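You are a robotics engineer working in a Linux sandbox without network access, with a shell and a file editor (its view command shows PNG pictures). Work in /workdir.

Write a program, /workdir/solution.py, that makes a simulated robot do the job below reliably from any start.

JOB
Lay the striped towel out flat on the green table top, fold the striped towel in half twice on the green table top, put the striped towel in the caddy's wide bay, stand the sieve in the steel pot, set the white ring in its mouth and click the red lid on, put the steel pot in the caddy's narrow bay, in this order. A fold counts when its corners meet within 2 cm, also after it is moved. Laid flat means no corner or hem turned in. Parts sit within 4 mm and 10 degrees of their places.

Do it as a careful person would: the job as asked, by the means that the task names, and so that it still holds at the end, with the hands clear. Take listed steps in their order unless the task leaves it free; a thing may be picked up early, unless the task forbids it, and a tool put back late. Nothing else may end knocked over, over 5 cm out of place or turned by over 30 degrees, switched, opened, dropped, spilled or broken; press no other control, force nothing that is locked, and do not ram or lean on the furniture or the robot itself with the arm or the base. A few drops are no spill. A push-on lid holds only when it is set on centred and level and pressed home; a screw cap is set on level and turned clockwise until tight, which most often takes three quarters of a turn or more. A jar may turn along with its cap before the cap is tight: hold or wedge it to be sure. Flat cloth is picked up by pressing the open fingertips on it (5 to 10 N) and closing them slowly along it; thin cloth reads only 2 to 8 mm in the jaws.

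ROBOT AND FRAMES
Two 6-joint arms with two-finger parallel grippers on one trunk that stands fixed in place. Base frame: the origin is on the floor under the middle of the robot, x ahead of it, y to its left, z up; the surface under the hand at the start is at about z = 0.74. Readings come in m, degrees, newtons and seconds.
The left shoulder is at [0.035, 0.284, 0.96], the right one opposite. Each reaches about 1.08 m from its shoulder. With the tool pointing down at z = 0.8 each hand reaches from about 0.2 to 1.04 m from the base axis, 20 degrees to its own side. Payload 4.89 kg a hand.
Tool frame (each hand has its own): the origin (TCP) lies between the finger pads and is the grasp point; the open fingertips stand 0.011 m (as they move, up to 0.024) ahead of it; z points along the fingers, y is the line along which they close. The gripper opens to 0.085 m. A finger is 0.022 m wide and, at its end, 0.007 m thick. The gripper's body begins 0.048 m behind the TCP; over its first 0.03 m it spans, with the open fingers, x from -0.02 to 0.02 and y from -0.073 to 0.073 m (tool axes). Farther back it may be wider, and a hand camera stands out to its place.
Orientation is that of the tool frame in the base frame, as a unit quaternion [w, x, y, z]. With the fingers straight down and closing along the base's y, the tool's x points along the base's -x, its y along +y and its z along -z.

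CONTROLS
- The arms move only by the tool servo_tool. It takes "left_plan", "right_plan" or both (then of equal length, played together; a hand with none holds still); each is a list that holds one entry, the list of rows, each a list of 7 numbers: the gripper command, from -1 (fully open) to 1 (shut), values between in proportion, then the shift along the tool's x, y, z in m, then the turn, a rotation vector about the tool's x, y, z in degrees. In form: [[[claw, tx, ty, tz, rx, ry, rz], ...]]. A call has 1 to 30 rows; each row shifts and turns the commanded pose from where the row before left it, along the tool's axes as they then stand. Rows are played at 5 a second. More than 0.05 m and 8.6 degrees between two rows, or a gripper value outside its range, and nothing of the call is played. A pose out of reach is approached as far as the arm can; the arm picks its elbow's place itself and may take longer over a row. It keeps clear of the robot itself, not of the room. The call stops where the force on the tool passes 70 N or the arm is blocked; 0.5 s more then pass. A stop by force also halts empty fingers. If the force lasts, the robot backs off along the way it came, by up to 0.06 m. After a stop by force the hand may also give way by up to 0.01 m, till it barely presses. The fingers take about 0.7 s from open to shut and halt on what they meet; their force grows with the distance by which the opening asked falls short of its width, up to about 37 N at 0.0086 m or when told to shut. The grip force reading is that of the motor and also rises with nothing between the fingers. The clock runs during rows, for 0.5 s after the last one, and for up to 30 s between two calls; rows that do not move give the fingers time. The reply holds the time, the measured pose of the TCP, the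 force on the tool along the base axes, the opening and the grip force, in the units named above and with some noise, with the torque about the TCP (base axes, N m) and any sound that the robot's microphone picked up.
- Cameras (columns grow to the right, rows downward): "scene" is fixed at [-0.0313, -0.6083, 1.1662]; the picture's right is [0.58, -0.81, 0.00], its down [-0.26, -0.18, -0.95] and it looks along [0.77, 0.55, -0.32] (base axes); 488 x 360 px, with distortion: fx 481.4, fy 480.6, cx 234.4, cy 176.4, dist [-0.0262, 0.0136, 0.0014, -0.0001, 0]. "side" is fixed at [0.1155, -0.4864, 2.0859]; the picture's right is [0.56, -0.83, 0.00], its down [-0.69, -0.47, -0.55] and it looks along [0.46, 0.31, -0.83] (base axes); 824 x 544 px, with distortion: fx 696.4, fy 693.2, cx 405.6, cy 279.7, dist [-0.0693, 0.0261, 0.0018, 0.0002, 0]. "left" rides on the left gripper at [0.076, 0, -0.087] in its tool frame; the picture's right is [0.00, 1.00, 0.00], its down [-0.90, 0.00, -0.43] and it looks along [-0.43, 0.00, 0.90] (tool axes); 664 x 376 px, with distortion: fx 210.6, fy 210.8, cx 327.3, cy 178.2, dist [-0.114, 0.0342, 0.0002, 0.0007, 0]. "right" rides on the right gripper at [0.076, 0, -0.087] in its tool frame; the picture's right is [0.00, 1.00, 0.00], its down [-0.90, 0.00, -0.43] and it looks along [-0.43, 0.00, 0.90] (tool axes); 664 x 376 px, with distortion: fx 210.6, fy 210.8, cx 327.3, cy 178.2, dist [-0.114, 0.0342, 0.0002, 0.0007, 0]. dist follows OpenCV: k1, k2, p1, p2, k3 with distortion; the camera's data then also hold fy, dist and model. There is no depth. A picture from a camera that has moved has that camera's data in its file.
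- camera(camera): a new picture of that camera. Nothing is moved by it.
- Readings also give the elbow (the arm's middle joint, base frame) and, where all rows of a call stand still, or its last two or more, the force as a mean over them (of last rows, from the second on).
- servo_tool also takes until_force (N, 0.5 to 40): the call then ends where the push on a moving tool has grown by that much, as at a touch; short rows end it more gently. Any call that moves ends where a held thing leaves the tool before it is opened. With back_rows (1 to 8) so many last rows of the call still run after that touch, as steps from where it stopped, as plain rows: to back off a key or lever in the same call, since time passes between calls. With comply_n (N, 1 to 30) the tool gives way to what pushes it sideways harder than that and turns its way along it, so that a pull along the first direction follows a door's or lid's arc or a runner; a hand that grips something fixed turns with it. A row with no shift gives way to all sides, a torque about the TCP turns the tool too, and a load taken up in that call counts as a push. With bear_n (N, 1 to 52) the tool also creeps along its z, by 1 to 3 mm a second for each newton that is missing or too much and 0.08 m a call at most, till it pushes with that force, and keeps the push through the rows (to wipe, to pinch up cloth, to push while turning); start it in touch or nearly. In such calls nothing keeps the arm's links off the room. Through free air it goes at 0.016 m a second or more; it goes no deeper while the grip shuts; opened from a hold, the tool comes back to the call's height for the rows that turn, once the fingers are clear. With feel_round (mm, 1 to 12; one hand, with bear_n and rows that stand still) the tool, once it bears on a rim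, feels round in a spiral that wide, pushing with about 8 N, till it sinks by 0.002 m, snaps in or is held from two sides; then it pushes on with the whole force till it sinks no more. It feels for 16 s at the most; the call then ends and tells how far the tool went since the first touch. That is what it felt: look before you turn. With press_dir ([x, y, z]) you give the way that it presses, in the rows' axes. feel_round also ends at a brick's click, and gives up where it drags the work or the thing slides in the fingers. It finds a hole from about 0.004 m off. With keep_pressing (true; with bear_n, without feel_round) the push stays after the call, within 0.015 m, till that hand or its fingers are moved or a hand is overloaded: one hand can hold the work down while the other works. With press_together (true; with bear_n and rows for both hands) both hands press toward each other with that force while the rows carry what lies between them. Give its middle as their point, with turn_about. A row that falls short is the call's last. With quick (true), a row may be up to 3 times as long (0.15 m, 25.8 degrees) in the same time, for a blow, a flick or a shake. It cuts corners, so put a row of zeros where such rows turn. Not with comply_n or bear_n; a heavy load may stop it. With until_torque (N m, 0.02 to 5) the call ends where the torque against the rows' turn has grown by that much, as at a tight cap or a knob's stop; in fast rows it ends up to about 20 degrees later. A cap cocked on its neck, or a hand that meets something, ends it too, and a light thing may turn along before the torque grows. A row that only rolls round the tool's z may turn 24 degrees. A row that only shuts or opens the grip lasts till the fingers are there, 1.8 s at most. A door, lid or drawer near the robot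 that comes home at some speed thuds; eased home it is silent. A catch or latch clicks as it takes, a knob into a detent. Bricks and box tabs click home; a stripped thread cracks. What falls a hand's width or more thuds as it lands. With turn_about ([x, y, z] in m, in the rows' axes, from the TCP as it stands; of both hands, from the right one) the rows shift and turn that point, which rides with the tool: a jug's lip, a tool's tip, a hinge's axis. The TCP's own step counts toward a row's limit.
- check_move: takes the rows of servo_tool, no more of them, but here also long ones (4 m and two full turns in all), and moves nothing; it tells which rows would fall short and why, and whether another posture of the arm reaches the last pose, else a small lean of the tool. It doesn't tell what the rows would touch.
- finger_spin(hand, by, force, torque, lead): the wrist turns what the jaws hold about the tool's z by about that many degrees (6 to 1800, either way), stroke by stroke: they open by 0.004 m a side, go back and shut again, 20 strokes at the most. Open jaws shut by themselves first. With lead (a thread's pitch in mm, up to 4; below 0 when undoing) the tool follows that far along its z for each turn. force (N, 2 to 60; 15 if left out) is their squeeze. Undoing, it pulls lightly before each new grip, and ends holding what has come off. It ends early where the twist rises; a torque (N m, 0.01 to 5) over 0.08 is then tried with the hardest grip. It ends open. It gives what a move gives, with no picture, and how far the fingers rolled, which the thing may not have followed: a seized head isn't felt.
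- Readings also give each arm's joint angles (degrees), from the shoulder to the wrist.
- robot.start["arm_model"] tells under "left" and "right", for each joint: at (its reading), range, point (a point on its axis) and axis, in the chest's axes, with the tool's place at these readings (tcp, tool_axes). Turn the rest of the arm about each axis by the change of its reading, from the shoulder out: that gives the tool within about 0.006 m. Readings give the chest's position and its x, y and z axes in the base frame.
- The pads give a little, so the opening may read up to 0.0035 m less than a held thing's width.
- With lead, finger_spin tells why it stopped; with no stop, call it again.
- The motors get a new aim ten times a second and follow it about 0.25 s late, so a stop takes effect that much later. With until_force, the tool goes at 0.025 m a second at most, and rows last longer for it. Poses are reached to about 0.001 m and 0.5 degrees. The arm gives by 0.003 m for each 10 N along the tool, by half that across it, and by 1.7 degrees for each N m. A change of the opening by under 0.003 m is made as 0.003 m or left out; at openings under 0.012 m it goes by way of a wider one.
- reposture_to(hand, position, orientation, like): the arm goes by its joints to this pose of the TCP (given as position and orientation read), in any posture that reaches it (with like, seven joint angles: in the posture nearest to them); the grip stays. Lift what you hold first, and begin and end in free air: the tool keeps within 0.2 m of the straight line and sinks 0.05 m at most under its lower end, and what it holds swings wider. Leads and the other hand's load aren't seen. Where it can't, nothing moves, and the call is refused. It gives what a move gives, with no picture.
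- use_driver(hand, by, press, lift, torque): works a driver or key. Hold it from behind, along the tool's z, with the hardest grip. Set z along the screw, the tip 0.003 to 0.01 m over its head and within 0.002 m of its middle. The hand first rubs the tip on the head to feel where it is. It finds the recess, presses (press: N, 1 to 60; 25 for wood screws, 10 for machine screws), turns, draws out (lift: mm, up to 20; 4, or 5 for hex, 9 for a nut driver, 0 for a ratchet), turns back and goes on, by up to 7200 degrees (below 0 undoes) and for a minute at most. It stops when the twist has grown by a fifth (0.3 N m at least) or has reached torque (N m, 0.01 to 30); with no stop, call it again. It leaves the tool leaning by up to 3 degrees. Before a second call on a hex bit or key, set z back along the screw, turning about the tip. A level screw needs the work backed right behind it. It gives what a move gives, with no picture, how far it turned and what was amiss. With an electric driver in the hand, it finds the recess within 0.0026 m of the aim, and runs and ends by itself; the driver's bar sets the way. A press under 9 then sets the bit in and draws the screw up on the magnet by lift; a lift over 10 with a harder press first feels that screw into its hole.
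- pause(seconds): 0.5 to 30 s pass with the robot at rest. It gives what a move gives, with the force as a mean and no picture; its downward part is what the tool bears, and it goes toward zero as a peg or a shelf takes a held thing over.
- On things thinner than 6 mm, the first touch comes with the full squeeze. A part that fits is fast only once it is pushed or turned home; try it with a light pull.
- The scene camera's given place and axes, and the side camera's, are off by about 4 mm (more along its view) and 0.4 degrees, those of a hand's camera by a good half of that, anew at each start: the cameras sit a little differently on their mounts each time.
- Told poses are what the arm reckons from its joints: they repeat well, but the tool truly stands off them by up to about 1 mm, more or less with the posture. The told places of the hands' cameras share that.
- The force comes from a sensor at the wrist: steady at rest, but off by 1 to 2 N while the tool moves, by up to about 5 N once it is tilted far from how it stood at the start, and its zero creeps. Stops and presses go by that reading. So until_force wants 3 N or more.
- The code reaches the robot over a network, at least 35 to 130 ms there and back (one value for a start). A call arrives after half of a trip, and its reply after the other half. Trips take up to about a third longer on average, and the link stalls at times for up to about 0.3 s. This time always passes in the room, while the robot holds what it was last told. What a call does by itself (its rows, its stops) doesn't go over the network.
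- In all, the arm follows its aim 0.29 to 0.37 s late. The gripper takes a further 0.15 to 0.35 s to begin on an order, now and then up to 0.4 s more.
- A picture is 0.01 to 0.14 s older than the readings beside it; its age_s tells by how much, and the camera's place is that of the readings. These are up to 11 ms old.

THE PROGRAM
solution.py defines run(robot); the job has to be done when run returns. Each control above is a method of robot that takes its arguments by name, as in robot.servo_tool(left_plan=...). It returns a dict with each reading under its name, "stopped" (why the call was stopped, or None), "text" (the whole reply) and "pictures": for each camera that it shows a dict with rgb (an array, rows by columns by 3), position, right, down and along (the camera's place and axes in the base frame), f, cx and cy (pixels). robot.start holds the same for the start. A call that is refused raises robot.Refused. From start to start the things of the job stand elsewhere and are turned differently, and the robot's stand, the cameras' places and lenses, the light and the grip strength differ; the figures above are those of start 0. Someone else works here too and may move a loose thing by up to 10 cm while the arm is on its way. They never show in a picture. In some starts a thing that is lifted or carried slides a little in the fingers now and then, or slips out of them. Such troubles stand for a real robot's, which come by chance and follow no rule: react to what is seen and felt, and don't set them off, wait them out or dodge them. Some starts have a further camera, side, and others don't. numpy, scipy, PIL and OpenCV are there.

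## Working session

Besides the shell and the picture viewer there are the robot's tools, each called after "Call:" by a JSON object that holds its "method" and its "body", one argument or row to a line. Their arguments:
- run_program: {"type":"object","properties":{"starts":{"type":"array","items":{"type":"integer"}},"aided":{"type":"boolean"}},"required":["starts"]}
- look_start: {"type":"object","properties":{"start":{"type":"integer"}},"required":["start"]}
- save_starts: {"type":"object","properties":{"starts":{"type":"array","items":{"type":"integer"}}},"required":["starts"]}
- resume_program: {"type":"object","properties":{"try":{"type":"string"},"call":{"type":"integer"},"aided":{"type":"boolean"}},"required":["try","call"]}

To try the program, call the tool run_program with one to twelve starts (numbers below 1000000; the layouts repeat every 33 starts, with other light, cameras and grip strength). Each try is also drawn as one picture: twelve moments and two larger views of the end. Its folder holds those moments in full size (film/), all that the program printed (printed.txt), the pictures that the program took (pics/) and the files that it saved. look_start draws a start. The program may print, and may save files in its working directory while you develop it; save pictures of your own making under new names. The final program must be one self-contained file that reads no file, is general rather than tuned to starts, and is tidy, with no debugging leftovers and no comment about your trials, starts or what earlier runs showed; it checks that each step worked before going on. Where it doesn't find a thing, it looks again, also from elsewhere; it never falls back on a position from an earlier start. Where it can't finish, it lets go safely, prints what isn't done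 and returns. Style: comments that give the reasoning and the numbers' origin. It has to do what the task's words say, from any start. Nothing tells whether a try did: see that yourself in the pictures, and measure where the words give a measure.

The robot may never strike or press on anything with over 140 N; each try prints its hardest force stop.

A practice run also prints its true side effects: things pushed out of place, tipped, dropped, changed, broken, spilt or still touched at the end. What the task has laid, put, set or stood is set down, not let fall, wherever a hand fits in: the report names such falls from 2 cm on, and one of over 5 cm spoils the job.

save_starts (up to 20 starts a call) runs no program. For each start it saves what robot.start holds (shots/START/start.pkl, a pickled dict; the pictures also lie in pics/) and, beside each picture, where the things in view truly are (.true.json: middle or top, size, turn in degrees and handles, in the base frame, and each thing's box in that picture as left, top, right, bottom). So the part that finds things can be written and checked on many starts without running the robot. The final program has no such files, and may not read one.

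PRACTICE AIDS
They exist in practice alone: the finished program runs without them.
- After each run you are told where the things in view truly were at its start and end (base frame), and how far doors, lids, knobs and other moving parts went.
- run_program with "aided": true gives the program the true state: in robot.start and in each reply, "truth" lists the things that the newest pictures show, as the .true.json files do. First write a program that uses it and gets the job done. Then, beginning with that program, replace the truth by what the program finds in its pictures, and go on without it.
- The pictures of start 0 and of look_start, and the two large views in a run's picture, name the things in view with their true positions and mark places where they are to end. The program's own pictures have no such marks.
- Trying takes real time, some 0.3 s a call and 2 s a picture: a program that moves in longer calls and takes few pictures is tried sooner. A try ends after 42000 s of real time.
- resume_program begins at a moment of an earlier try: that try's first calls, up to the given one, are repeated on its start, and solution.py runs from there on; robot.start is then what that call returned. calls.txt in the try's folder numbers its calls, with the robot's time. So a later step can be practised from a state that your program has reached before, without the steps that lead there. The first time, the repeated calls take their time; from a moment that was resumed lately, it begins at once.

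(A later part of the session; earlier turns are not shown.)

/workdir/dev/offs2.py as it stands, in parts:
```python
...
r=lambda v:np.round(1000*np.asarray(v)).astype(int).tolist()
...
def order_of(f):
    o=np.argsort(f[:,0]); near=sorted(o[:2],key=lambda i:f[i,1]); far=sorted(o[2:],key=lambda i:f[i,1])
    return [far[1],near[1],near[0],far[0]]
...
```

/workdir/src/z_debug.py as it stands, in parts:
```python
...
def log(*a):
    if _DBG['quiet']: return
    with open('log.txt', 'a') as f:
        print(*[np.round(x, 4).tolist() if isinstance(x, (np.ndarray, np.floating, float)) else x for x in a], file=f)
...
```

View /workdir/dev/m.png

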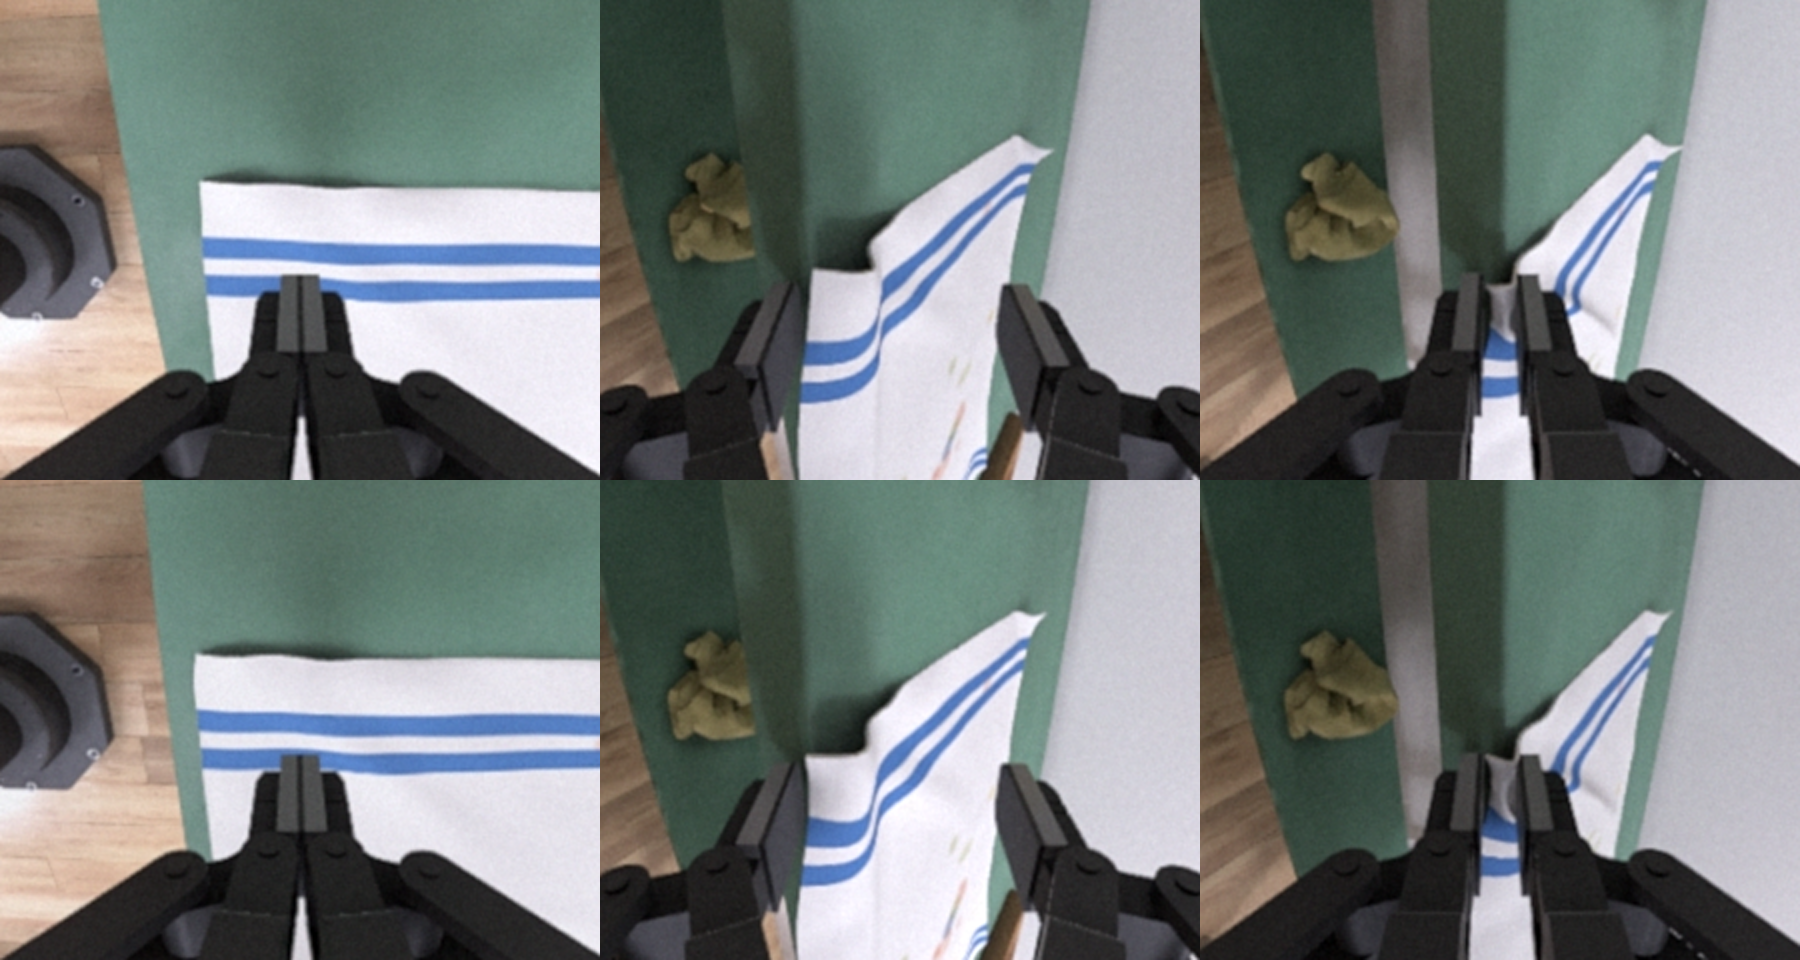

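```bash
cd /workdir; cat > dev/lastlay.py <<'E'
import sys,glob,re,numpy as np,ast
sys.path.insert(0,'dev')
from offs2 import order_of,r
rows=[]
for run in sys.argv[1].split(','):
  for d in sorted(glob.glob(f'runs/{run}_start*'),key=lambda d:int(d.split('start')[-1])):
    s=d.split('start')[-1]; last=None; seq=''; cur=None; op=None
    for l in open(d+'/log.txt'):
        m=re.match(r'\s+TRUE (\[\[.*?\]\]) open ([\d.]+) top ([\d.]+)',l)
        if m: last=np.array(ast.literal_eval(m[1])); op=float(m[2]); top=float(m[3])
        w=l.split()
        if not w: continue
        if w[0]=='hang': seq+='H'
        if w[0]=='hem': seq+='f' if w[1]=='faces' else 'p'
        if w[0]=='FLAT':
            o=order_of(last); c=last[o]
            cur=dict(id=f'{run}/{s}',seq=seq[-4:],z=r(c[:,2]-.74),op=op,top=r(top-.74),diag=sorted(r([np.linalg.norm((c[0]-c[2])[:2]),np.linalg.norm((c[1]-c[3])[:2])])),
                     sides=r([np.linalg.norm((c[i]-c[(i+1)%4])[:2]) for i in range(4)])); rows.append(cur); seq=''
        if w[0]=='FOLD1': c=last[o]; cur['f1']=[r(np.linalg.norm(c[0]-c[1])),r(np.linalg.norm(c[2]-c[3]))]; cur['z1']=r(c[:,2]-.74)
        if w[0]=='FOLD2': c=last[o]; cur['f2']=r(np.linalg.norm(c[:,None]-c,axis=-1).max()); cur['z2']=r(c[:,2]-.74)
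for k in 'fpH':
    for x in rows:
        if x['seq'][-1]==k: print(*[f'{a}={b}' if a!='id' else b for a,b in x.items()])
    print()
E
python3 dev/lastlay.py 024,025,026
```

```text
024/4 seq=HHpf z=[2, 2, 1, 1] op=0.99 top=8 diag=[494, 495] sides=[268, 414, 275, 412] f1=[13, 6] z1=[1, 5, 5, 1] f2=8 z2=[1, 4, 6, 6]
024/8 seq=Hppf z=[4, 13, 4, 10] op=1.0 top=15 diag=[482, 496] sides=[269, 402, 274, 412] f1=[5, 2] z1=[1, 3, 6, 4] f2=15 z2=[1, 2, 9, 10]
024/9 seq=pHpf z=[14, 1, 6, 14] op=0.99 top=14 diag=[489, 498] sides=[273, 415, 272, 407] f1=[8, 3] z1=[6, 5, 9, 8] f2=14 z2=[3, 3, 9, 6]
024/11 seq=Hpf z=[3, 1, 1, 1] op=1.0 top=9 diag=[494, 501] sides=[274, 418, 276, 411] f1=[8, 12] z1=[2, 9, 12, 1] f2=7 z2=[2, 3, 4, 9]
024/12 seq=Hpf z=[5, 1, 1, 3] op=1.0 top=9 diag=[493, 498] sides=[270, 415, 276, 412] f1=[24, 7] z1=[4, 19, 7, 1] f2=11 z2=[1, 5, 3, 6]
024/16 seq=Hpf z=[2, 1, 3, 7] op=1.0 top=7 diag=[489, 499] sides=[274, 414, 275, 407] f1=[12, 5] z1=[2, 12, 6, 5] f2=15 z2=[3, 6, 7, 7]
025/198 seq=Hpf z=[2, 1, 1, 2] op=1.0 top=10 diag=[494, 497] sides=[273, 415, 276, 409] f1=[28, 12] z1=[2, 21, 11, 1] f2=20 z2=[1, 10, 7, 15]
025/200 seq=HHpf z=[1, 3, 1, 6] op=1.0 top=10 diag=[489, 498] sides=[277, 412, 273, 407] f1=[6, 11] z1=[1, 6, 13, 4] f2=5 z2=[1, 2, 3, 6]
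025/200 seq=HpHf z=[1, 8, 2, 10] op=1.0 top=11 diag=[485, 494] sides=[274, 411, 271, 402] f1=[5, 6] z1=[1, 3, 15, 10] f2=9 z2=[1, 2, 2, 5]
025/203 seq=Hf z=[2, 10, 1, 3] op=1.0 top=10 diag=[491, 501] sides=[275, 412, 276, 413] f1=[5, 9] z1=[1, 3, 12, 3] f2=11 z2=[1, 3, 1, 8]
025/205 seq=HHpf z=[2, 1, 1, 9] op=1.0 top=9 diag=[491, 496] sides=[275, 415, 273, 407] f1=[4, 5] z1=[3, 6, 9, 5] f2=17 z2=[1, 3, 1, 3]
025/208 seq=HHpf z=[12, 1, 1, 2] op=0.99 top=12 diag=[486, 499] sides=[272, 415, 275, 403] f1=[6, 12] z1=[12, 8, 10, 1] f2=20 z2=[6, 4, 5, 15]
025/212 seq=Hpf z=[5, 9, 1, 1] op=0.99 top=9 diag=[495, 496] sides=[272, 415, 275, 411] f1=[9, 28] z1=[1, 3, 22, 1] f2=49 z2=[1, 3, 4, 15]
025/213 seq=Hpf z=[1, 1, 1, 4] op=0.99 top=9 diag=[494, 496] sides=[274, 415, 276, 409] f1=[9, 17] z1=[1, 4, 12, 1] f2=20 z2=[1, 3, 1, 2]
025/213 seq=Hppf z=[1, 1, 4, 4] op=1.0 top=9 diag=[490, 500] sides=[275, 415, 274, 409] f1=[12, 5] z1=[1, 10, 4, 2] f2=17 z2=[1, 2, 1, 2]
025/213 seq=ppHf z=[3, 1, 1, 9] op=0.98 top=9 diag=[492, 492] sides=[273, 415, 271, 405] f1=[6, 5] z1=[2, 6, 11, 10]
025/215 seq=Hpf z=[2, 1, 1, 2] op=1.0 top=6 diag=[495, 498] sides=[274, 417, 276, 410] f1=[11, 8] z1=[1, 8, 8, 1] f2=12 z2=[1, 4, 5, 11]
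025/215 seq=Hppf z=[7, 13, 1, 1] op=0.99 top=13 diag=[475, 498] sides=[258, 404, 275, 411] f1=[30, 62] z1=[6, 21, 28, 1]
025/217 seq=Hff z=[6, 1, 1, 11] op=0.99 top=11 diag=[488, 494] sides=[267, 416, 274, 403] f1=[9, 4] z1=[4, 10, 10, 10] f2=13 z2=[3, 4, 5, 5]
025/218 seq=ppff z=[14, 1, 3, 2] op=0.99 top=14 diag=[488, 499] sides=[270, 417, 274, 406] f1=[4, 4] z1=[6, 6, 3, 2] f2=16 z2=[2, 3, 4, 5]
025/219 seq=Hppf z=[1, 1, 1, 1] op=1.0 top=7 diag=[491, 496] sides=[273, 418, 275, 403] f1=[9, 12] z1=[1, 4, 10, 1] f2=16 z2=[1, 2, 1, 8]
026/232 seq=pHff z=[17, 1, 3, 10] op=0.99 top=17 diag=[476, 492] sides=[258, 412, 272, 397] f1=[5, 1] z1=[10, 13, 8, 8] f2=11 z2=[9, 11, 12, 13]
026/245 seq=Hpf z=[1, 1, 8, 1] op=1.0 top=8 diag=[489, 500] sides=[275, 412, 273, 411] f1=[3, 6] z1=[1, 3, 3, 1] f2=10 z2=[1, 3, 6, 8]
026/250 seq=Hpff z=[7, 1, 1, 9] op=0.99 top=11 diag=[492, 496] sides=[275, 417, 269, 407] f1=[8, 6] z1=[5, 12, 8, 6] f2=5 z2=[2, 4, 4, 6]
026/254 seq=Hpf z=[4, 1, 1, 4] op=1.0 top=7 diag=[487, 498] sides=[273, 413, 273, 406] f1=[3, 15] z1=[1, 4, 16, 4] f2=5 z2=[1, 3, 4, 6]
026/256 seq=Hpf z=[3, 1, 1, 3] op=1.0 top=9 diag=[492, 499] sides=[269, 416, 275, 412] f1=[6, 6] z1=[1, 6, 6, 1] f2=13 z2=[1, 6, 9, 11]
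026/258 seq=Hppf z=[6, 13, 9, 12] op=0.99 top=13 diag=[488, 498] sides=[271, 416, 269, 408] f1=[2, 2] z1=[4, 5, 5, 3] f2=7 z2=[4, 5, 7, 9]
026/263 seq=Hppf z=[1, 1, 1, 2] op=0.99 top=9 diag=[488, 496] sides=[276, 413, 274, 404] f1=[6, 6] z1=[1, 7, 7, 3] f2=6 z2=[1, 4, 5, 6]

024/1 seq=HHpp z=[11, 1, 2, 15] op=0.99 top=15 diag=[487, 496] sides=[269, 417, 268, 406] f1=[4, 8] z1=[8, 9, 5, 5] f2=11 z2=[7, 7, 9, 9]
024/3 seq=HHp z=[4, 1, 1, 4] op=0.97 top=12 diag=[476, 496] sides=[268, 416, 266, 396] f1=[16, 5] z1=[1, 17, 6, 4] f2=17 z2=[1, 16, 14, 17]
024/6 seq=Hp z=[1, 1, 2, 9] op=0.98 top=15 diag=[478, 496] sides=[271, 415, 272, 394] f1=[10, 10] z1=[1, 7, 7, 9] f2=13 z2=[1, 3, 4, 5]
024/18 seq=Hp z=[10, 1, 4, 20] op=0.98 top=20 diag=[489, 498] sides=[275, 415, 267, 409] f1=[12, 14] z1=[5, 5, 7, 7] f2=15 z2=[4, 4, 5, 5]
024/26 seq=Hp z=[2, 1, 1, 6] op=0.98 top=12 diag=[494, 496] sides=[274, 418, 272, 407] f1=[5, 15] z1=[3, 4, 15, 1] f2=15 z2=[1, 3, 4, 15]
025/200 seq=Hp z=[3, 1, 1, 14] op=1.0 top=14 diag=[494, 496] sides=[275, 417, 271, 409] f1=[4, 11] z1=[2, 3, 9, 12] f2=21 z2=[1, 3, 1, 3]
025/203 seq=Hp z=[14, 4, 1, 14] op=0.96 top=19 diag=[472, 496] sides=[265, 415, 270, 391] f1=[7, 8] z1=[1, 6, 3, 3] f2=30 z2=[1, 3, 1, 1]
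025/211 seq=HHp z=[8, 1, 1, 16] op=0.99 top=16 diag=[494, 499] sides=[277, 418, 269, 411] f1=[6, 9] z1=[2, 3, 11, 8] f2=17 z2=[1, 2, 2, 3]
025/211 seq=Hp z=[15, 5, 8, 18] op=0.97 top=18 diag=[485, 491] sides=[268, 413, 264, 405] f1=[5, 12] z1=[1, 3, 6, 11] f2=19 z2=[1, 3, 4, 3]
025/212 seq=Hppp z=[9, 2, 6, 19] op=0.98 top=19 diag=[481, 496] sides=[266, 416, 262, 406] f1=[12, 13] z1=[1, 8, 5, 10] f2=23 z2=[1, 3, 7, 3]
025/212 seq=Hp z=[4, 4, 4, 8] op=0.99 top=11 diag=[495, 497] sides=[276, 415, 274, 410] f1=[2, 19] z1=[3, 5, 14, 1] f2=20 z2=[1, 3, 3, 2]
025/215 seq=fpHp z=[17, 5, 1, 13] op=0.97 top=17 diag=[472, 498] sides=[266, 413, 262, 402] f1=[21, 21] z1=[15, 2, 17, 9] f2=22 z2=[10, 2, 3, 10]
025/217 seq=ppHp z=[16, 2, 1, 19] op=0.99 top=19 diag=[492, 492] sides=[269, 415, 268, 409] f1=[7, 8] z1=[7, 13, 8, 8] f2=9 z2=[3, 4, 4, 5]
025/218 seq=Hp z=[3, 1, 1, 9] op=1.0 top=10 diag=[497, 499] sides=[277, 418, 275, 411] f1=[5, 3] z1=[2, 5, 4, 2] f2=17 z2=[1, 2, 2, 5]
025/219 seq=Hp z=[5, 1, 1, 13] op=0.99 top=14 diag=[482, 489] sides=[264, 413, 267, 400] f1=[10, 6] z1=[1, 10, 7, 9] f2=12 z2=[1, 8, 11, 9]
026/232 seq=Hp z=[10, 1, 1, 16] op=0.97 top=16 diag=[473, 500] sides=[268, 416, 259, 402] f1=[11, 11] z1=[5, 3, 8, 1] f2=366 z2=[5, 3, 8, -35]
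026/233 seq=Hp z=[18, 1, 1, 18] op=0.99 top=18 diag=[491, 491] sides=[261, 417, 270, 409] f1=[3, 12] z1=[6, 7, 5, 2] f2=13 z2=[2, 4, 2, 5]
026/255 seq=HHpp z=[1, 12, 1, 20] op=0.99 top=20 diag=[476, 502] sides=[272, 407, 266, 410] f1=[6, 14] z1=[1, 3, 5, 9]
026/255 seq=ppHp z=[13, 6, 6, 8] op=0.99 top=15 diag=[493, 495] sides=[268, 412, 276, 412] f1=[6, 5] z1=[1, 3, 6, 1] f2=11 z2=[1, 3, 5, 9]
026/259 seq=Hp z=[1, 7, 9, 10] op=0.99 top=14 diag=[479, 497] sides=[275, 410, 268, 402] f1=[8, 5] z1=[1, 5, 3, 1] f2=17 z2=[1, 4, 8, 12]
026/260 seq=ppfp z=[27, 1, 1, 4] op=0.99 top=27 diag=[477, 493] sides=[262, 417, 271, 394] f1=[270, 275] z1=[18, 1, 1, 1]
026/261 seq=Hp z=[18, 1, 5, 16] op=0.98 top=18 diag=[481, 492] sides=[261, 414, 267, 404] f1=[2, 2] z1=[3, 5, 8, 6] f2=11 z2=[2, 4, 9, 10]

026/260 seq=H z=[18, 1, 1, 1] op=0.99 top=18 diag=[486, 494] sides=[268, 407, 272, 411] f1=[14, 14] z1=[4, 17, 14, 1] f2=16 z2=[1, 3, 5, 17]
```

```bash
cd /workdir; cat dev/inbay.py; cat src/e_parts_see.py; cat src/f_parts.py
```

```text
# inbay.py RUN [starts]: map of the bay at every STOWED mark, with true corners
import sys,re,ast; sys.path.insert(0,'dev'); from util import *
from offs2 import order_of
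g=load_src('a_geom.py','b_move.py','c_see.py','d_towel.py','e_parts_see.py','z_debug.py'); g['log']=lambda *a:None
run=sys.argv[1]; ims=[]; mark=os.environ.get('MARK','STOWED')
for d in sorted(glob.glob(f'runs/{run}_start*'),key=lambda d:int(d.split('start')[-1])):
    s=d.split('start')[-1]
    if sys.argv[2:] and s not in sys.argv[2:]: continue
    pics=sorted(glob.glob(f'{d}/pics/*.png'),key=lambda f:int(os.path.basename(f).split('_')[0])); pics=[p for p in pics if not os.path.basename(p).startswith('000')]
    k=0; att=-1; c=None
    for l in open(d+'/log.txt'):
        if re.match(r'\[\d+\] cam (\w+)',l): k+=1
        m=re.match(r'\s+TRUE (\[\[.*?\]\])',l)
        if m: c=np.array(ast.literal_eval(m[1]))
        if l.startswith('FLAT'): att+=1; o=order_of(c) if c is not None else None
        if l.startswith(mark):
            pic=loadpic(pics[k-1]); t=g['Towel'](g['Map'](pic,0.752))
            if not t.found: continue
            x,y=t.centre; v=g['Map'](pic,0.752,(x-0.14,x+0.14,y-0.1,y+0.1),0.0007); im=v.rgb[:,:,::-1].copy()
            P=lambda xy:(int((xy[1]-v.origin[1])/v.cell),int((xy[0]-v.origin[0])/v.cell))
            if c is not None:
                for i,p in enumerate(c[o]): cv2.circle(im,P(p),2,[(0,0,255),(0,200,0),(255,0,0),(0,0,0)][i],-1)
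            if os.environ.get('RIM'): cv2.polylines(im,[np.array([P(p) for p in t.rim])],True,(255,0,255),1)
            cv2.putText(im,f'{s}.{att} {l.split()[-1]}',(3,14),0,0.5,(0,255,255),1); ims.append(im)
cv2.imwrite('dev/m.png',tile(ims,6))
# ----------------------------------------------------------------------------------------------
# Seeing the round parts and the caddy
# ----------------------------------------------------------------------------------------------

class Part:
    """A round part. `face` is the height of the circle that outlines it from above, `width` what
    the jaws close on, and `bite` how far the fingertips go down past its top."""

    def __init__(self, name, radius, face, height, width, bite):
        self.name, self.radius, self.face = name, radius, face
        self.height, self.width, self.bite = height, width, bite


# Measured on the parts. The sieve is held by its knob; the ring by its 8 mm flange alone, so that
# the fingertips stay over the pot's rim.
SIEVE = Part("sieve", 0.019, 0.006, 0.049, 0.012, 0.007)
RING = Part("ring", 0.024, 0.014, 0.014, 0.048, 0.0065)
LID = Part("lid", 0.027, 0.021, 0.021, 0.054, 0.015)
POT = Part("pot", 0.024, 0.056, 0.056, 0.048, 0.025)

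# The caddy's outer size, rim and floor heights, and its divider and bays as offsets from its middle.
CADDY_SIZE, CADDY_RIM, CADDY_FLOOR = 0.26, 0.032, 0.005
DIVIDER, NARROW_BAY, WIDE_BAY = 0.0525, 0.09, -0.037
WIDE_BAY_SIZE = (0.248, 0.174)

# The right hand works no further left than this, well away from the parked left one.
RIGHT_HANDS_SIDE = 0.15


def around(xy, half):
    return xy[0] - half, xy[0] + half, xy[1] - half, xy[1] + half


def band_share(view, layer, inner, outer):
    """For every place, the share of the band between two radii round it that lies on the layer."""
    n = int(view.px(outer)) + 1
    r = np.hypot(*np.mgrid[-n:n + 1, -n:n + 1]) * view.cell
    kernel = ((r >= inner) & (r <= outer)).astype(np.float32)
    share = cv2.filter2D(layer.astype(np.float32), -1, kernel / kernel.sum(), borderType=cv2.BORDER_CONSTANT)
    return np.clip(share, 0, 1)


def spot(picture, part, foot=TABLE_Z):
    """Where a part with its foot at that height is, to about 2 mm, or None.

    It is a disc of its own size and colour. The ring is light and has a hole. The pot has a grey rim
    round whatever it mirrors. Glare may bleach the sieve's disc, but some brass always shows.
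    """
    view = Map(picture, foot + part.face, around(picture["position"], 0.33), 0.0015)
    grey = view.seen & (view.green > -0.9) & (view.green < 0.55) & (np.abs(view.warm) < 0.33)
    other = view.seen & ~view.table & ~view.red
    colour, r = {SIEVE: other, POT: other, LID: view.seen & view.red, RING: grey & (view.light > -0.1)}[part], part.radius

    def share(layer, inner, outer, enough=1.0):
        return np.minimum(1, band_share(view, layer, inner, outer) / enough)

    score = share(colour, r - 0.0045, r - 0.0015) * share(~(grey if part is POT else colour), r + 0.002, r + 0.007)
    score *= share(~colour, 0, 0.45 * r, 0.3) if part is RING else share(colour, 0, 0.45 * r) ** 3
    if part is POT:
        score *= share(grey, r - 0.003, r - 0.001)
    if part is SIEVE:
        score *= share(view.brass, 0, 0.03, 0.03)
    if part is not LID:
        score *= share(view.table, r + 0.002, r + 0.012, 0.6)
    best = np.unravel_index(score.argmax(), score.shape)
    return view.place(best) if score[best] > 0.5 else None


def centre(picture, part, xy, foot=TABLE_Z):
    """The middle of the part's outline to about 0.2 mm, in a picture from right above it.

    Along each ray the edge is where the colour has gone half the way from the part's to the table's.
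    The mix of channels is about zero for any grey, so that highlights on metal don't move the edge.
    """
    mix = cv2.GaussianBlur(picture["rgb"].astype(np.float32), (0, 0), 0.5) @ np.float32(
        [1, -0.9, 0] if part is SIEVE else [0.5, -1, 0.5])
    rays = np.array([heading(a) for a in range(0, 360, 4)])
    radii = part.radius + np.linspace(-0.003, 0.004, 36)
    for _ in range(3):
        points = np.dstack([xy + rays[:, None] * radii[:, None], np.full((len(rays), len(radii)), foot + part.face)])
        profile = cv2.remap(mix, np.nan_to_num(project(picture, points)).astype(np.float32), None, cv2.INTER_LINEAR)
        inside, outside = profile[:, :5].mean(1), profile[:, -6:].mean(1)
        step = np.maximum(inside - outside, 1e-3)
        edge = radii[0] + np.clip((profile - outside[:, None]) / step[:, None], 0, 1).mean(1) * np.ptp(radii)
        # Rays that end on the floor or on a neighbour have less contrast, and are left out.
        good = step > 0.5 * np.median(step)
        model = np.column_stack([rays, np.ones(len(rays))])
        for _ in range(3):
            fit = np.linalg.lstsq(model[good], edge[good], rcond=None)[0]
            miss = np.abs(model @ fit - edge)
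            good &= miss <= 3 * np.median(miss[good]) + 1e-4
        xy = xy + fit[:2]
    log('centre', part.name, xy, fit[2], good.mean(), miss[good].std())  #DBG
    return xy


class Caddy:
    """The caddy in a picture from above it: a brown square on the table, with a divider off its middle."""

    def __init__(self, picture):
        self.picture = picture
        view = Map(picture, TABLE_Z + CADDY_RIM, (0.5, 1.26, -0.6, RIGHT_HANDS_SIDE + 0.1))
        wood = view.seen & (view.warm > 0.45) & (np.abs(view.green - 0.1) < 0.5) & view.top()
        squares = []
        for blob in blobs(grow(shrink(wood, 1), 1), 0.01 / view.cell ** 2):
            middle, size, angle = cv2.minAreaRect(outline(blob).astype(np.float32))
            squares.append((np.abs(np.array(size) * view.cell - CADDY_SIZE).max(), middle, angle))
        miss, middle, angle = min(squares, default=(1, None, None))
        log('caddy', miss)  #DBG
        self.found = bool(squares)
        self.whole = miss < 0.012
        if not self.found:
            return
        self.centre = view.place(middle)
        offsets, along = np.meshgrid(DIVIDER + np.linspace(-0.014, 0.014, 15), np.linspace(-0.1, 0.1, 50))

        def ridge(side):
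            """How strongly a light line with dark flanks runs across the caddy on that side."""
            xy = self.centre + offsets[..., None] * side + along[..., None] * across(side)
            return np.ptp(np.median(view.sample(view.light, xy), 0)) * (view.sample(wood, xy).mean() > 0.5)

        self.narrow_side = max((heading(angle + a) for a in range(0, 360, 90)), key=ridge)
        log('caddy', self.centre, self.narrow_side, np.array([ridge(heading(angle + a)) for a in range(0, 360, 90)]))  #DBG
        self.narrow_bay = self.centre + NARROW_BAY * self.narrow_side
        self.wide_bay = self.centre + WIDE_BAY * self.narrow_side

    def holds(self, places):
        """Whether all these places are within the wide bay's walls."""
        offsets = (places - self.wide_bay) @ np.array([across(self.narrow_side), self.narrow_side]).T
        return bool((np.abs(offsets) < np.array(WIDE_BAY_SIZE) / 2 + 0.004).all())

    def rim(self):
        corners = [self.centre + CADDY_SIZE / 2 ** 0.5 * heading(bearing(self.narrow_side) + a) for a in range(45, 406, 90)]
        return np.concatenate([np.linspace(a, b, 27) for a, b in zip(corners, corners[1:])])
# ----------------------------------------------------------------------------------------------
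# Putting the pot together, with the right hand
# ----------------------------------------------------------------------------------------------

EYE = np.array([0.076, 0.0, -0.087])    # the hand's camera in the tool frame
EYE_HEIGHT = 0.18                       # over what it measures; the held sieve then clears the pot by 3 cm

# Where each part's foot is once it is in place, over the pot's own foot: the sieve on the pot's floor,
# the ring with its skirt in the mouth, the lid over the ring.
SEAT = {SIEVE: 0.004, RING: 0.05, LID: 0.047}


class PotJob:
    def __init__(self, arms):
        self.arms = arms
        self.bias = np.zeros(2)         # the camera's error, along the tool's x and y
        self.seen_at = {}
        self.caddy = None
        self.top = POT                  # the uppermost part of the pot as far as it is built
        self.picture = self.load = None
        self.offset = self.sunk = 0.0
        self.snapped = False

    def go(self, *way, **options):
        whole = self.arms.move({"right": list(way)}, **options)
        self.snapped |= any(word in self.arms.heard() for word in ("snap", "click"))
        return whole

    def yaw(self):
        return 45 + wrap(bearing(self.arms.aim["right"][1][:, 1]) - 135)

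    def foot(self, part):
        return TABLE_Z + (SEAT.get(part, 0) if part is self.top else 0)

    # ---- looking

    def look_down(self, xy, z, yaw, opening=None):
        """A picture with the camera right over xy at height z."""
        p, axes = carry_pose("right", (xy[0], min(xy[1], RIGHT_HANDS_SIDE), z) - hand_axes(yaw) @ EYE, yaw)
        now = self.arms.aim["right"][0]
        rise = [To(at(now, min(p[2], TABLE_Z + 0.14)))] if now[2] < min(p[2], TABLE_Z + 0.14) - 0.01 else []
        self.go(*rise, To(p, axes, opening), To(), quick=not self.load)
        self.picture = self.arms.picture("right")
        return self.picture

    def find_caddy(self):
        """The caddy, seen from just inside its near wall: from there its outline is its rim alone."""
        guesses = [self.caddy] if self.caddy else [Caddy(self.arms.robot.start["pictures"][h]) for h in HANDS[::-1]]
        places = [c.centre for c in guesses if c.found] + [(0.85, y) for y in (-0.25, 0.0)]
        for xy in places:
            for z in (1.12, 1.15):
                caddy = Caddy(self.look_down(np.array(xy) - [0.1, 0], z, 0, OPEN))
                if not caddy.found:
                    break
                self.caddy = caddy
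                if caddy.whole and dist(caddy.centre, self.picture["position"][:2]) < 0.18:
                    return caddy
                xy = caddy.centre
        raise Trouble("the caddy wasn't found")

    def locate(self, part, yaw=None):
        """The part's middle, measured from right above it; it is searched for if it isn't where it was."""
        foot, yaw = self.foot(part), np.clip(self.yaw(), -90, 90) if yaw is None else yaw
        lookouts = [(0.68, -0.22), (0.7, -0.02), (0.66, -0.35), (0.8, -0.2), (0.78, 0.15)]
        xy = self.seen_at.get(part)
        for _ in range(12):
            if xy is not None:
                picture = self.look_down(xy, foot + part.face + EYE_HEIGHT, yaw)
            elif lookouts:
                picture = self.look_down(lookouts.pop(0), TABLE_Z + 0.32, 0)
            else:
                break
            close, xy = xy is not None, spot(picture, part, foot)
            if close and xy is not None and dist(xy, picture["position"][:2]) < 0.012:
                self.seen_at[part] = centre(picture, part, xy, foot) - hand_axes(yaw)[:2, :2] @ self.bias
                dbg_part(part, self.seen_at[part])  #DBG
                return self.seen_at[part]
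            if not close:
                for other in (SIEVE, RING, LID, POT):
                    place = spot(picture, other, self.foot(other))
                    self.seen_at[other] = self.seen_at.get(other) if place is None else place
        raise Trouble(f"the {part.name} wasn't found standing on the table")

    def calibrate(self):
        """The camera sits some 2 mm off its stated place. That error turns with the hand, so half the
        difference between two opposite looks at the pot gives it."""
        for _ in range(3):
            places = [self.locate(POT, yaw) for yaw in (-90, 90)]
            if dist(*places) < 0.016:
                self.bias = hand_axes(90)[:2, :2].T @ (places[1] - places[0]) / 2
                self.seen_at[POT] = np.mean(places, 0)
                log('bias', self.bias)  #DBG
                return
        raise Trouble("the pot didn't stay where it was seen")

    def clear_yaw(self, part, xy):
        """The closing line that keeps the fingers' links (6.5 cm to each side) clear of the neighbours."""
        things = [(p, 0) for p in self.caddy.rim()]
        for other in (SIEVE, RING, LID, POT):
            place = spot(self.picture, other, self.foot(other))
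            if place is not None and dist(place, xy) > 0.03:
                things.append((place, other.radius))

        def room(yaw):
            line = xy + np.outer(np.linspace(-0.055, 0.055, 12), heading(yaw + 90))
            gap = min(np.linalg.norm(line - p, axis=1).min() - r for p, r in things)
            return min(gap, 0.035) - 2e-5 * abs(yaw - self.yaw())

        return max(range(-90, 91, 10), key=room)

    # ---- handling

    def grip_height(self, part, foot):
        return foot + part.height - part.bite + tip_length(part.width)

    def height(self):
        return self.arms.pose("right")[0][2]

    def holds(self, part):
        """The pads give, so the opening reads up to 3.5 mm under the width."""
        return -0.005 < self.arms.width("right") - part.width < 0.002

    def home_in(self, xy, z):
        """Takes out what the rows' rounding has left; the arm doesn't answer to less than 0.6 mm."""
        miss = at(xy, z) - self.arms.pose("right")[0]
        if np.abs(miss[:2]).max() > 0.0006:
            self.go(To(self.arms.aim["right"][0] + 0.8 * miss))

    def lower(self, z):
        """Goes straight down to z or to the first touch; True if there was no touch."""
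        return self.go(To(self.arms.aim["right"][0] + (z - self.height()) * UP), until_force=4)

    def release(self, part):
        self.load = None
        # Inside the pot's 43 mm mouth the fingers have room to open by 5 mm.
        self.go(To(opening=part.width + (0.005 if part is SIEVE else 0.012)))
        self.go(To(at(self.arms.aim["right"][0], max(self.height() + 0.03, TABLE_Z + 0.11)), rows=3))

    def pick(self, part):
        xy = self.locate(part)
        axes, z = hand_axes(self.clear_yaw(part, xy)), self.grip_height(part, self.foot(part))
        above = z + part.bite + 0.007
        self.go(To(at(xy, max(z + 0.06, TABLE_Z + 0.11)), axes, part.width + 0.016), To(at(xy, above), rows=2), To())
        self.home_in(xy, above)
        if self.lower(z):
            self.go(To(opening=part.width + 0.003), To(opening=0), To())
            if self.holds(part):
                # The jaws centre the part along their closing line; across it, it stays where it was.
                p, axes = self.arms.pose("right")
                self.load, self.offset = part, (xy - p[:2]) @ axes[:2, 0]
                self.sunk = z - p[2]
                return True
        self.release(part)
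        return False

    def put_back(self, part):
        """Stands the held part where it was taken from."""
        xy, z = self.seen_at[part], self.grip_height(part, self.foot(part))
        self.go(To(at(self.arms.aim["right"][0], TABLE_Z + 0.15)), To(at(xy, TABLE_Z + 0.15)), To(at(xy, z + 0.02)))
        self.lower(z - 0.015)
        self.release(part)

    def let_go(self):
        if self.load:
            self.put_back(self.load)

    def set_on(self, part):
        """Lowers the held part onto the pot; True if it has gone down to its seat."""
        xy = self.locate(self.top)
        if not self.holds(part):
            return False
        xy = xy - self.offset * self.arms.aim["right"][1][:2, 0]
        seat = self.grip_height(part, TABLE_Z + SEAT[part]) - self.sunk
        above = self.grip_height(part, self.foot(self.top) + self.top.height + 0.005)
        self.go(To(at(xy, above + 0.015)), To(at(xy, above), rows=2), To())
        self.home_in(xy, above)
        if part is SIEVE:
            # The fingers thicken 7 mm above their tips and would jam in the mouth, so they stop 4 mm
            # inside it, and the sieve settles the last 6 mm by itself.
            self.lower(seat + 0.006)
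            log('gap', part.name, self.height() - seat)  #DBG
            return self.holds(part) and self.height() - seat < 0.01
        self.lower(seat - 0.004)
        log('gap', part.name, self.height() - seat)  #DBG
        # The play is under half a millimetre, so the way in is mostly found by feel; the lid has to
        # find it twice, over the ring and over the pot's rim.
        for _ in range(3):
            if self.holds(part) and 0.004 < self.height() - seat < 0.02:
                self.go(To(rows=5), bear_n=8, feel_round=3)
                log('gap felt', part.name, self.height() - seat)  #DBG
        return self.holds(part) and self.height() - seat < 0.004

    def press(self, newtons):
        """Bears down, then takes back the arm's give of 0.3 mm for each newton."""
        self.go(To(rows=6), bear_n=newtons)
        self.go(To(self.arms.aim["right"][0] + 0.0003 * newtons * UP))

    def touch_top(self, opening, newtons):
        """Presses the fingertips on the uppermost part; gives how far it stands over its seat."""
        xy = self.seen_at[self.top]
        z = self.foot(self.top) + self.top.height + tip_length(opening)
        self.go(To(at(xy, z + 0.04), opening=opening), To(rows=4), To(at(xy, z + 0.012)))
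        self.lower(z - 0.004)
        self.press(newtons)
        proud = self.height() - z
        log('proud', self.top.name, proud)  #DBG
        self.go(To(at(xy, z + 0.04)))
        return proud

    def fit(self, part, under):
        """Takes a part to its seat on the part under it, and checks it there."""
        for _ in range(6):
            if self.load is not part and not self.pick(part):
                continue
            self.top, self.snapped = under, False
            if not self.set_on(part):
                self.put_back(part) if self.holds(part) else self.release(part)
                continue
            if part is LID:
                # It begins to slide in the jaws at about 30 N; more is given with the fingertips.
                self.press(22)
            self.release(part)
            if part is SIEVE:
                xy = self.locate(POT)
                knob = Map(self.picture, TABLE_Z + SEAT[SIEVE] + SIEVE.height, around(xy, 0.006), 0.0005)
                log('knob', (knob.warm > 0.27).mean())  #DBG
                if (knob.warm > 0.27).mean() > 0.3:
                    return
                continue
            self.top, self.seen_at[part] = part, self.seen_at[under]
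            self.locate(part)
            # Opened by 32 mm, the fingertips stand on the ring's flange.
            if part is RING and self.touch_top(0.032, 8) < 0.002:
                return
            if part is LID and (self.snapped or self.touch_top(0, 50) < 0.002):
                return
        raise Trouble(f"the {part.name} isn't seated")

    def assemble(self):
        self.find_caddy()
        self.calibrate()
        for part, under in ((SIEVE, POT), (RING, POT), (LID, RING)):
            self.fit(part, under)
            dbg_parts(self.arms)  #DBG

    def stow(self):
        """Lifts the pot by its lid, which also tries the lid, and stands it in the narrow bay."""
        foot = TABLE_Z + CADDY_FLOOR + SEAT[LID]
        for _ in range(4):
            caddy = self.find_caddy()
            if not self.pick(LID):
                continue
            floor = self.grip_height(LID, foot) - self.sunk
            xy, clear = caddy.narrow_bay - hand_axes(0)[:2, :2] @ self.bias, floor + CADDY_RIM + 0.01
            self.go(To(at(self.arms.aim["right"][0], clear), rows=3), To(at(xy, clear), rows=8), To())
            if not self.holds(LID):
                self.release(LID)
                continue
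            if self.lower(floor - 0.006):
                # Nothing has met the floor, so the lid has come off by itself.
                self.seen_at[RING] = self.seen_at[LID]
                self.fit(LID, RING)
                continue
            log('floor', self.height() - floor)  #DBG
            if self.height() > floor + 0.012:
                self.put_back(LID)
                continue
            self.release(LID)
            place = spot(self.look_down(xy, foot + LID.face + EYE_HEIGHT, self.yaw()), LID, foot)
            dbg_parts(self.arms)  #DBG
            if place is not None and abs((place - xy) @ caddy.narrow_side) < 0.015:
                return
        raise Trouble("the pot isn't in the narrow bay")
```

```bash
cd /workdir; cat src/a_geom.py src/b_move.py; ls src
```

```text
import cv2
import numpy as np
from scipy.spatial.transform import Rotation

# ----------------------------------------------------------------------------------------------
# Geometry. Lengths are in m, angles in degrees, all in the base frame.
# ----------------------------------------------------------------------------------------------

HANDS = ("left", "right")
TABLE_Z = 0.74                     # given with the task; every contact with the top is made by force
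UP = np.array([0.0, 0.0, 1.0])
DOWN = np.diag([-1.0, 1.0, -1.0])  # fingers down, closing along y, camera on the robot's side
OPEN = 0.085

# From the arm model: where each arm's first axis meets shoulder height, the sideways offset of the
# wrist, the two wrist links (the second with the hand), the upper arm and the forearm.
ARM_BASE = {"left": np.array([0.06, 0.42, 0.96]), "right": np.array([0.06, -0.42, 0.96])}
WRIST_OFFSET, WRIST_LINK, HAND_LENGTH = 0.127, 0.1, 0.242
UPPER_ARM, FOREARM = 0.425, 0.392
ARM_SPAN = 0.805                   # keeps the elbow some 20 degrees short of straight


class Trouble(Exception):
    """A step can't be finished; the text says what is amiss."""


def unit(v):
    v = np.asarray(v, float)
    return v / max(np.linalg.norm(v), 1e-9)


def dist(a, b):
    return float(np.linalg.norm(np.asarray(a, float) - np.asarray(b, float)))


def heading(deg):
    return np.array([np.cos(np.radians(deg)), np.sin(np.radians(deg))])


def bearing(v):
    return float(np.degrees(np.arctan2(v[1], v[0])))


def across(v):
    """v turned a quarter turn anticlockwise."""
    return np.array([-v[1], v[0]])


def wrap(deg, period=360.0):
    return (deg + period / 2) % period - period / 2


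def at(xy, z):
    return np.array([xy[0], xy[1], z], float)


def turn(axis, deg):
    return Rotation.from_rotvec(unit(axis) * np.radians(deg)).as_matrix()


def hand_axes(yaw=0.0, lean=0.0, toward=None):
    """Fingers down, turned by yaw, then leant so that they point to the bearing `toward`.

    Without `toward` the lean is about the closing line, which keeps both fingertips level.
    """
    h = heading(yaw if toward is None else toward)
    return turn([h[1], -h[0], 0], lean) @ turn(UP, yaw) @ DOWN


def tip_length(opening):
    """How far the fingertips stand ahead of the TCP: a 57 mm link, fitted to 0.011 and 0.024."""
    s = opening / 2 / 0.057 - 0.11
    return 0.024 - 0.057 * (1 - np.sqrt(1 - s * s))


def radial(hand, p):
    return bearing(np.asarray(p)[:2] - ARM_BASE[hand][:2])


def arm_heading(hand, p):
    """The bearing of upper arm and forearm; the wrist stands off their plane, toward the other arm."""
    swing = np.degrees(np.arcsin(min(1.0, WRIST_OFFSET / dist(p[:2], ARM_BASE[hand][:2]))))
    return radial(hand, p) + (swing if hand == "left" else -swing)


def arm_plane(hand, p, axes):
    """For a pose of the TCP: the way from shoulder to wrist, and the wrist's link, as (ahead, up)."""
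    wrist = np.asarray(p) - HAND_LENGTH * axes[:, 2]
    along = heading(arm_heading(hand, wrist))
    link = unit(np.cross(axes[:, 2], at(across(along), 0)))
    return [np.array([v[:2] @ along, v[2]]) for v in (wrist - ARM_BASE[hand] - WRIST_LINK * link, link)]


def reaches(hand, p, axes, spare=0.0):
    """Whether upper arm and forearm span the way to the wrist for this pose of the TCP."""
    return dist(arm_plane(hand, p, axes)[0], 0) < ARM_SPAN + spare


def wrist_pitch(hand, p, axes):
    """The angle of the wrist's first joint for this pose of the TCP; the joint ends at 273 degrees."""
    way, link = arm_plane(hand, p, axes)
    span = dist(way, 0)
    inner = np.arccos(min(1, (FOREARM ** 2 + span ** 2 - UPPER_ARM ** 2) / (2 * FOREARM * span)))
    return 90 - bearing(way) + np.degrees(inner) + bearing(link)


def within_reach(hand, p, axes, spare=0.0):
    """The axes, leant away from the shoulder by as little as it takes to get to p."""
    pivot = at(-across(heading(radial(hand, p))), 0)
    for lean in range(90):
        if reaches(hand, p, turn(pivot, lean) @ axes, spare):
            return turn(pivot, lean) @ axes
    return axes


def carry_pose(hand, p, yaw=0.0):
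    """The most upright pose at p."""
    return np.array(p, float), within_reach(hand, p, hand_axes(yaw))


def view_pose(hand, xy, height):
    """The most upright pose that points at xy on the table from as far off as `height` is."""
    pivot = at(-across(heading(radial(hand, xy))), 0)
    for lean in range(60):
        axes = turn(pivot, lean) @ DOWN
        p = at(xy, TABLE_Z) - (height - TABLE_Z) * axes[:, 2]
        if reaches(hand, p, axes):
            break
    return p, axes


def tilt_and_yaw(hand, p, axes):
    """An orientation as its tilt from straight down (a rotation vector) and its yaw. The last joint
    turns 175 degrees to each side of the arm's own heading, so the yaw is counted from there."""
    tilt = unit(np.cross(-UP, axes[:, 2])) * np.arccos(np.clip(-axes[2, 2], -1, 1))
    upright = Rotation.from_rotvec(-tilt).as_matrix() @ axes
    ahead = arm_heading(hand, p)
    return tilt, ahead + wrap(bearing(upright[:, 1]) - 90 - ahead)


def project(picture, points):
    """Pixels of points in a picture; NaN behind the camera or far outside its field."""
    d = np.asarray(points, float) - picture["position"]
    depth = d @ picture["along"]
    depth = np.where(depth > 1e-3, depth, np.nan)
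    x, y = d @ picture["right"] / depth, d @ picture["down"] / depth
    k1, k2, p1, p2, k3 = picture["dist"]
    r2 = x * x + y * y
    k = np.where(r2 < 4.5, 1 + r2 * (k1 + r2 * (k2 + r2 * k3)), np.nan)
    u = x * k + 2 * p1 * x * y + p2 * (r2 + 2 * x * x)
    v = y * k + p1 * (r2 + 2 * y * y) + 2 * p2 * x * y
    return np.stack([picture["cx"] + picture["f"] * u, picture["cy"] + picture["fy"] * v], -1)


# ----------------------------------------------------------------------------------------------
# Moving
# ----------------------------------------------------------------------------------------------

class To:
    """A waypoint. What is left out stays as it is; `rows` is the least time, in fifths of a second."""

    def __init__(self, p=None, axes=None, opening=None, rows=1):
        self.p, self.axes, self.opening, self.rows = p, axes, opening, rows


class Arms:
    """Turns waypoints in the base frame into servo_tool's rows and keeps the latest readings."""

    def __init__(self, robot):
        self.robot, self.reply = robot, robot.start
        self.aim = {h: self.pose(h) for h in HANDS}
        self.opening = {h: min(OPEN, self.width(h)) for h in HANDS}
        self.opening = {h: 0.0 if self.reply[h + '_gripper_force'] > 20 else self.opening[h] for h in HANDS}  #DBG

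    def pose(self, hand):
        w, x, y, z = self.reply[hand + "_orientation"]
        return np.array(self.reply[hand + "_position"]), Rotation.from_quat([x, y, z, w]).as_matrix()

    def width(self, hand):
        return self.reply[hand + "_gripper_width"]

    def force(self, hand):
        return np.array(self.reply.get(hand + "_mean force", self.reply[hand + "_ft_force"]))

    def heard(self):
        return " ".join(line for line in self.reply["text"].splitlines() if line.startswith("heard"))

    def picture(self, camera):
        reply = self.robot.camera(camera=camera)
        dbg_picture(camera, reply)  #DBG
        return reply["pictures"][camera]

    def pause(self, seconds=0.5):
        self.reply = self.robot.pause(seconds=seconds)
        dbg_call(self, 'pause', HANDS)  #DBG

    def rows(self, ways, quick):
        """The rows for {hand: [To, ...]}, with the hands' legs in step; the aims go along with them.

        Tilt and yaw are blended apart, which keeps the wrist off its stop, and wherever a pose on the
        way would be out of reach the hand leans until it isn't.
        """
        # A little under servo_tool's limits of 0.05 m and 8.6 degrees a row; quick rows may be longer.
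        step, swing = (0.09, 20.0) if quick else (0.045, 8.3)
        rows = {h: [] for h in ways}

        def play(goals):
            spins = {h: Rotation.from_matrix(self.aim[h][1].T @ g[1]).as_rotvec(degrees=True) for h, g in goals.items()}
            count = max(1, int(np.ceil(max(dist(s, 0) for s in spins.values()) / swing)))
            for hand, (p, axes, opening) in goals.items():
                shift, now = (p - self.aim[hand][0]) / count, self.aim[hand][1]
                for width in np.linspace(self.opening[hand], opening, count + 1)[1:]:
                    claw = np.clip(1 - 2 * width / OPEN, -1, 1)
                    rows[hand].append([float(v) for v in (claw, *(now.T @ shift), *(spins[hand] / count))])
                    now = now @ Rotation.from_rotvec(spins[hand] / count, degrees=True).as_matrix()
                self.aim[hand], self.opening[hand] = (p, axes), opening

        for i in range(max(map(len, ways.values()))):
            legs, count = {}, 1
            for hand, way in ways.items():
                to = way[i] if i < len(way) else To()
                start = (*self.aim[hand], self.opening[hand])
                end = [old if new is None else np.asarray(new, float) for old, new in zip(start, (to.p, to.axes, to.opening))]
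                legs[hand] = [np.hstack([p, *tilt_and_yaw(hand, p, axes), width]) for p, axes, width in (start, end)]
                change = legs[hand][1] - legs[hand][0]
                twist = np.hypot(np.degrees(dist(change[3:6], 0)), change[6])
                count = max(count, to.rows, int(np.ceil(max(dist(change[:3], 0) / step, 1.1 * twist / swing))))
            for part in np.linspace(0, 1, count + 1)[1:]:
                goals = {}
                for hand, (start, end) in legs.items():
                    x = start + part * (end - start)
                    axes = Rotation.from_rotvec(x[3:6]).as_matrix() @ hand_axes(x[6])
                    goals[hand] = x[:3], within_reach(hand, x[:3], axes, spare=0.006), x[7]
                play(goals)
        return rows

    def move(self, ways, **options):
        """Plays {hand: [To, ...]}. True if nothing cut the move short."""
        rows = self.rows(ways, options.get("quick"))
        whole = True
        for first in range(0, len(next(iter(rows.values()))), 30):
            plans = {h + "_plan": [r[first:first + 30]] for h, r in rows.items()}
            self.reply = self.robot.servo_tool(**plans, **options)
            dbg_call(self, f'{len(next(iter(plans.values()))[0])} rows {options or ""}', ways)  #DBG
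            if self.reply["stopped"] or "out of reach" in self.reply["text"]:
                whole = False
                break
        for hand in ways:
            # Rows go on from the robot's last aim, not from the reading, so the aim is only taken
            # from the reading where the two have parted by more than the arm's lag.
            p, axes = self.pose(hand)
            off = dist(p, self.aim[hand][0])
            twist = np.degrees(Rotation.from_matrix(axes.T @ self.aim[hand][1]).magnitude())
            if "bear_n" in options:
                self.aim[hand] = p + 0.0003 * options["bear_n"] * axes[:, 2], self.aim[hand][1]
            elif not whole or off > 0.008 or twist > 3:
                self.aim[hand] = p, axes
                whole = False
        return whole


a_geom.py
b_move.py
c_see.py
d_towel.py
e_parts_see.py
f_parts.py
y_main.py
z_debug.py
```

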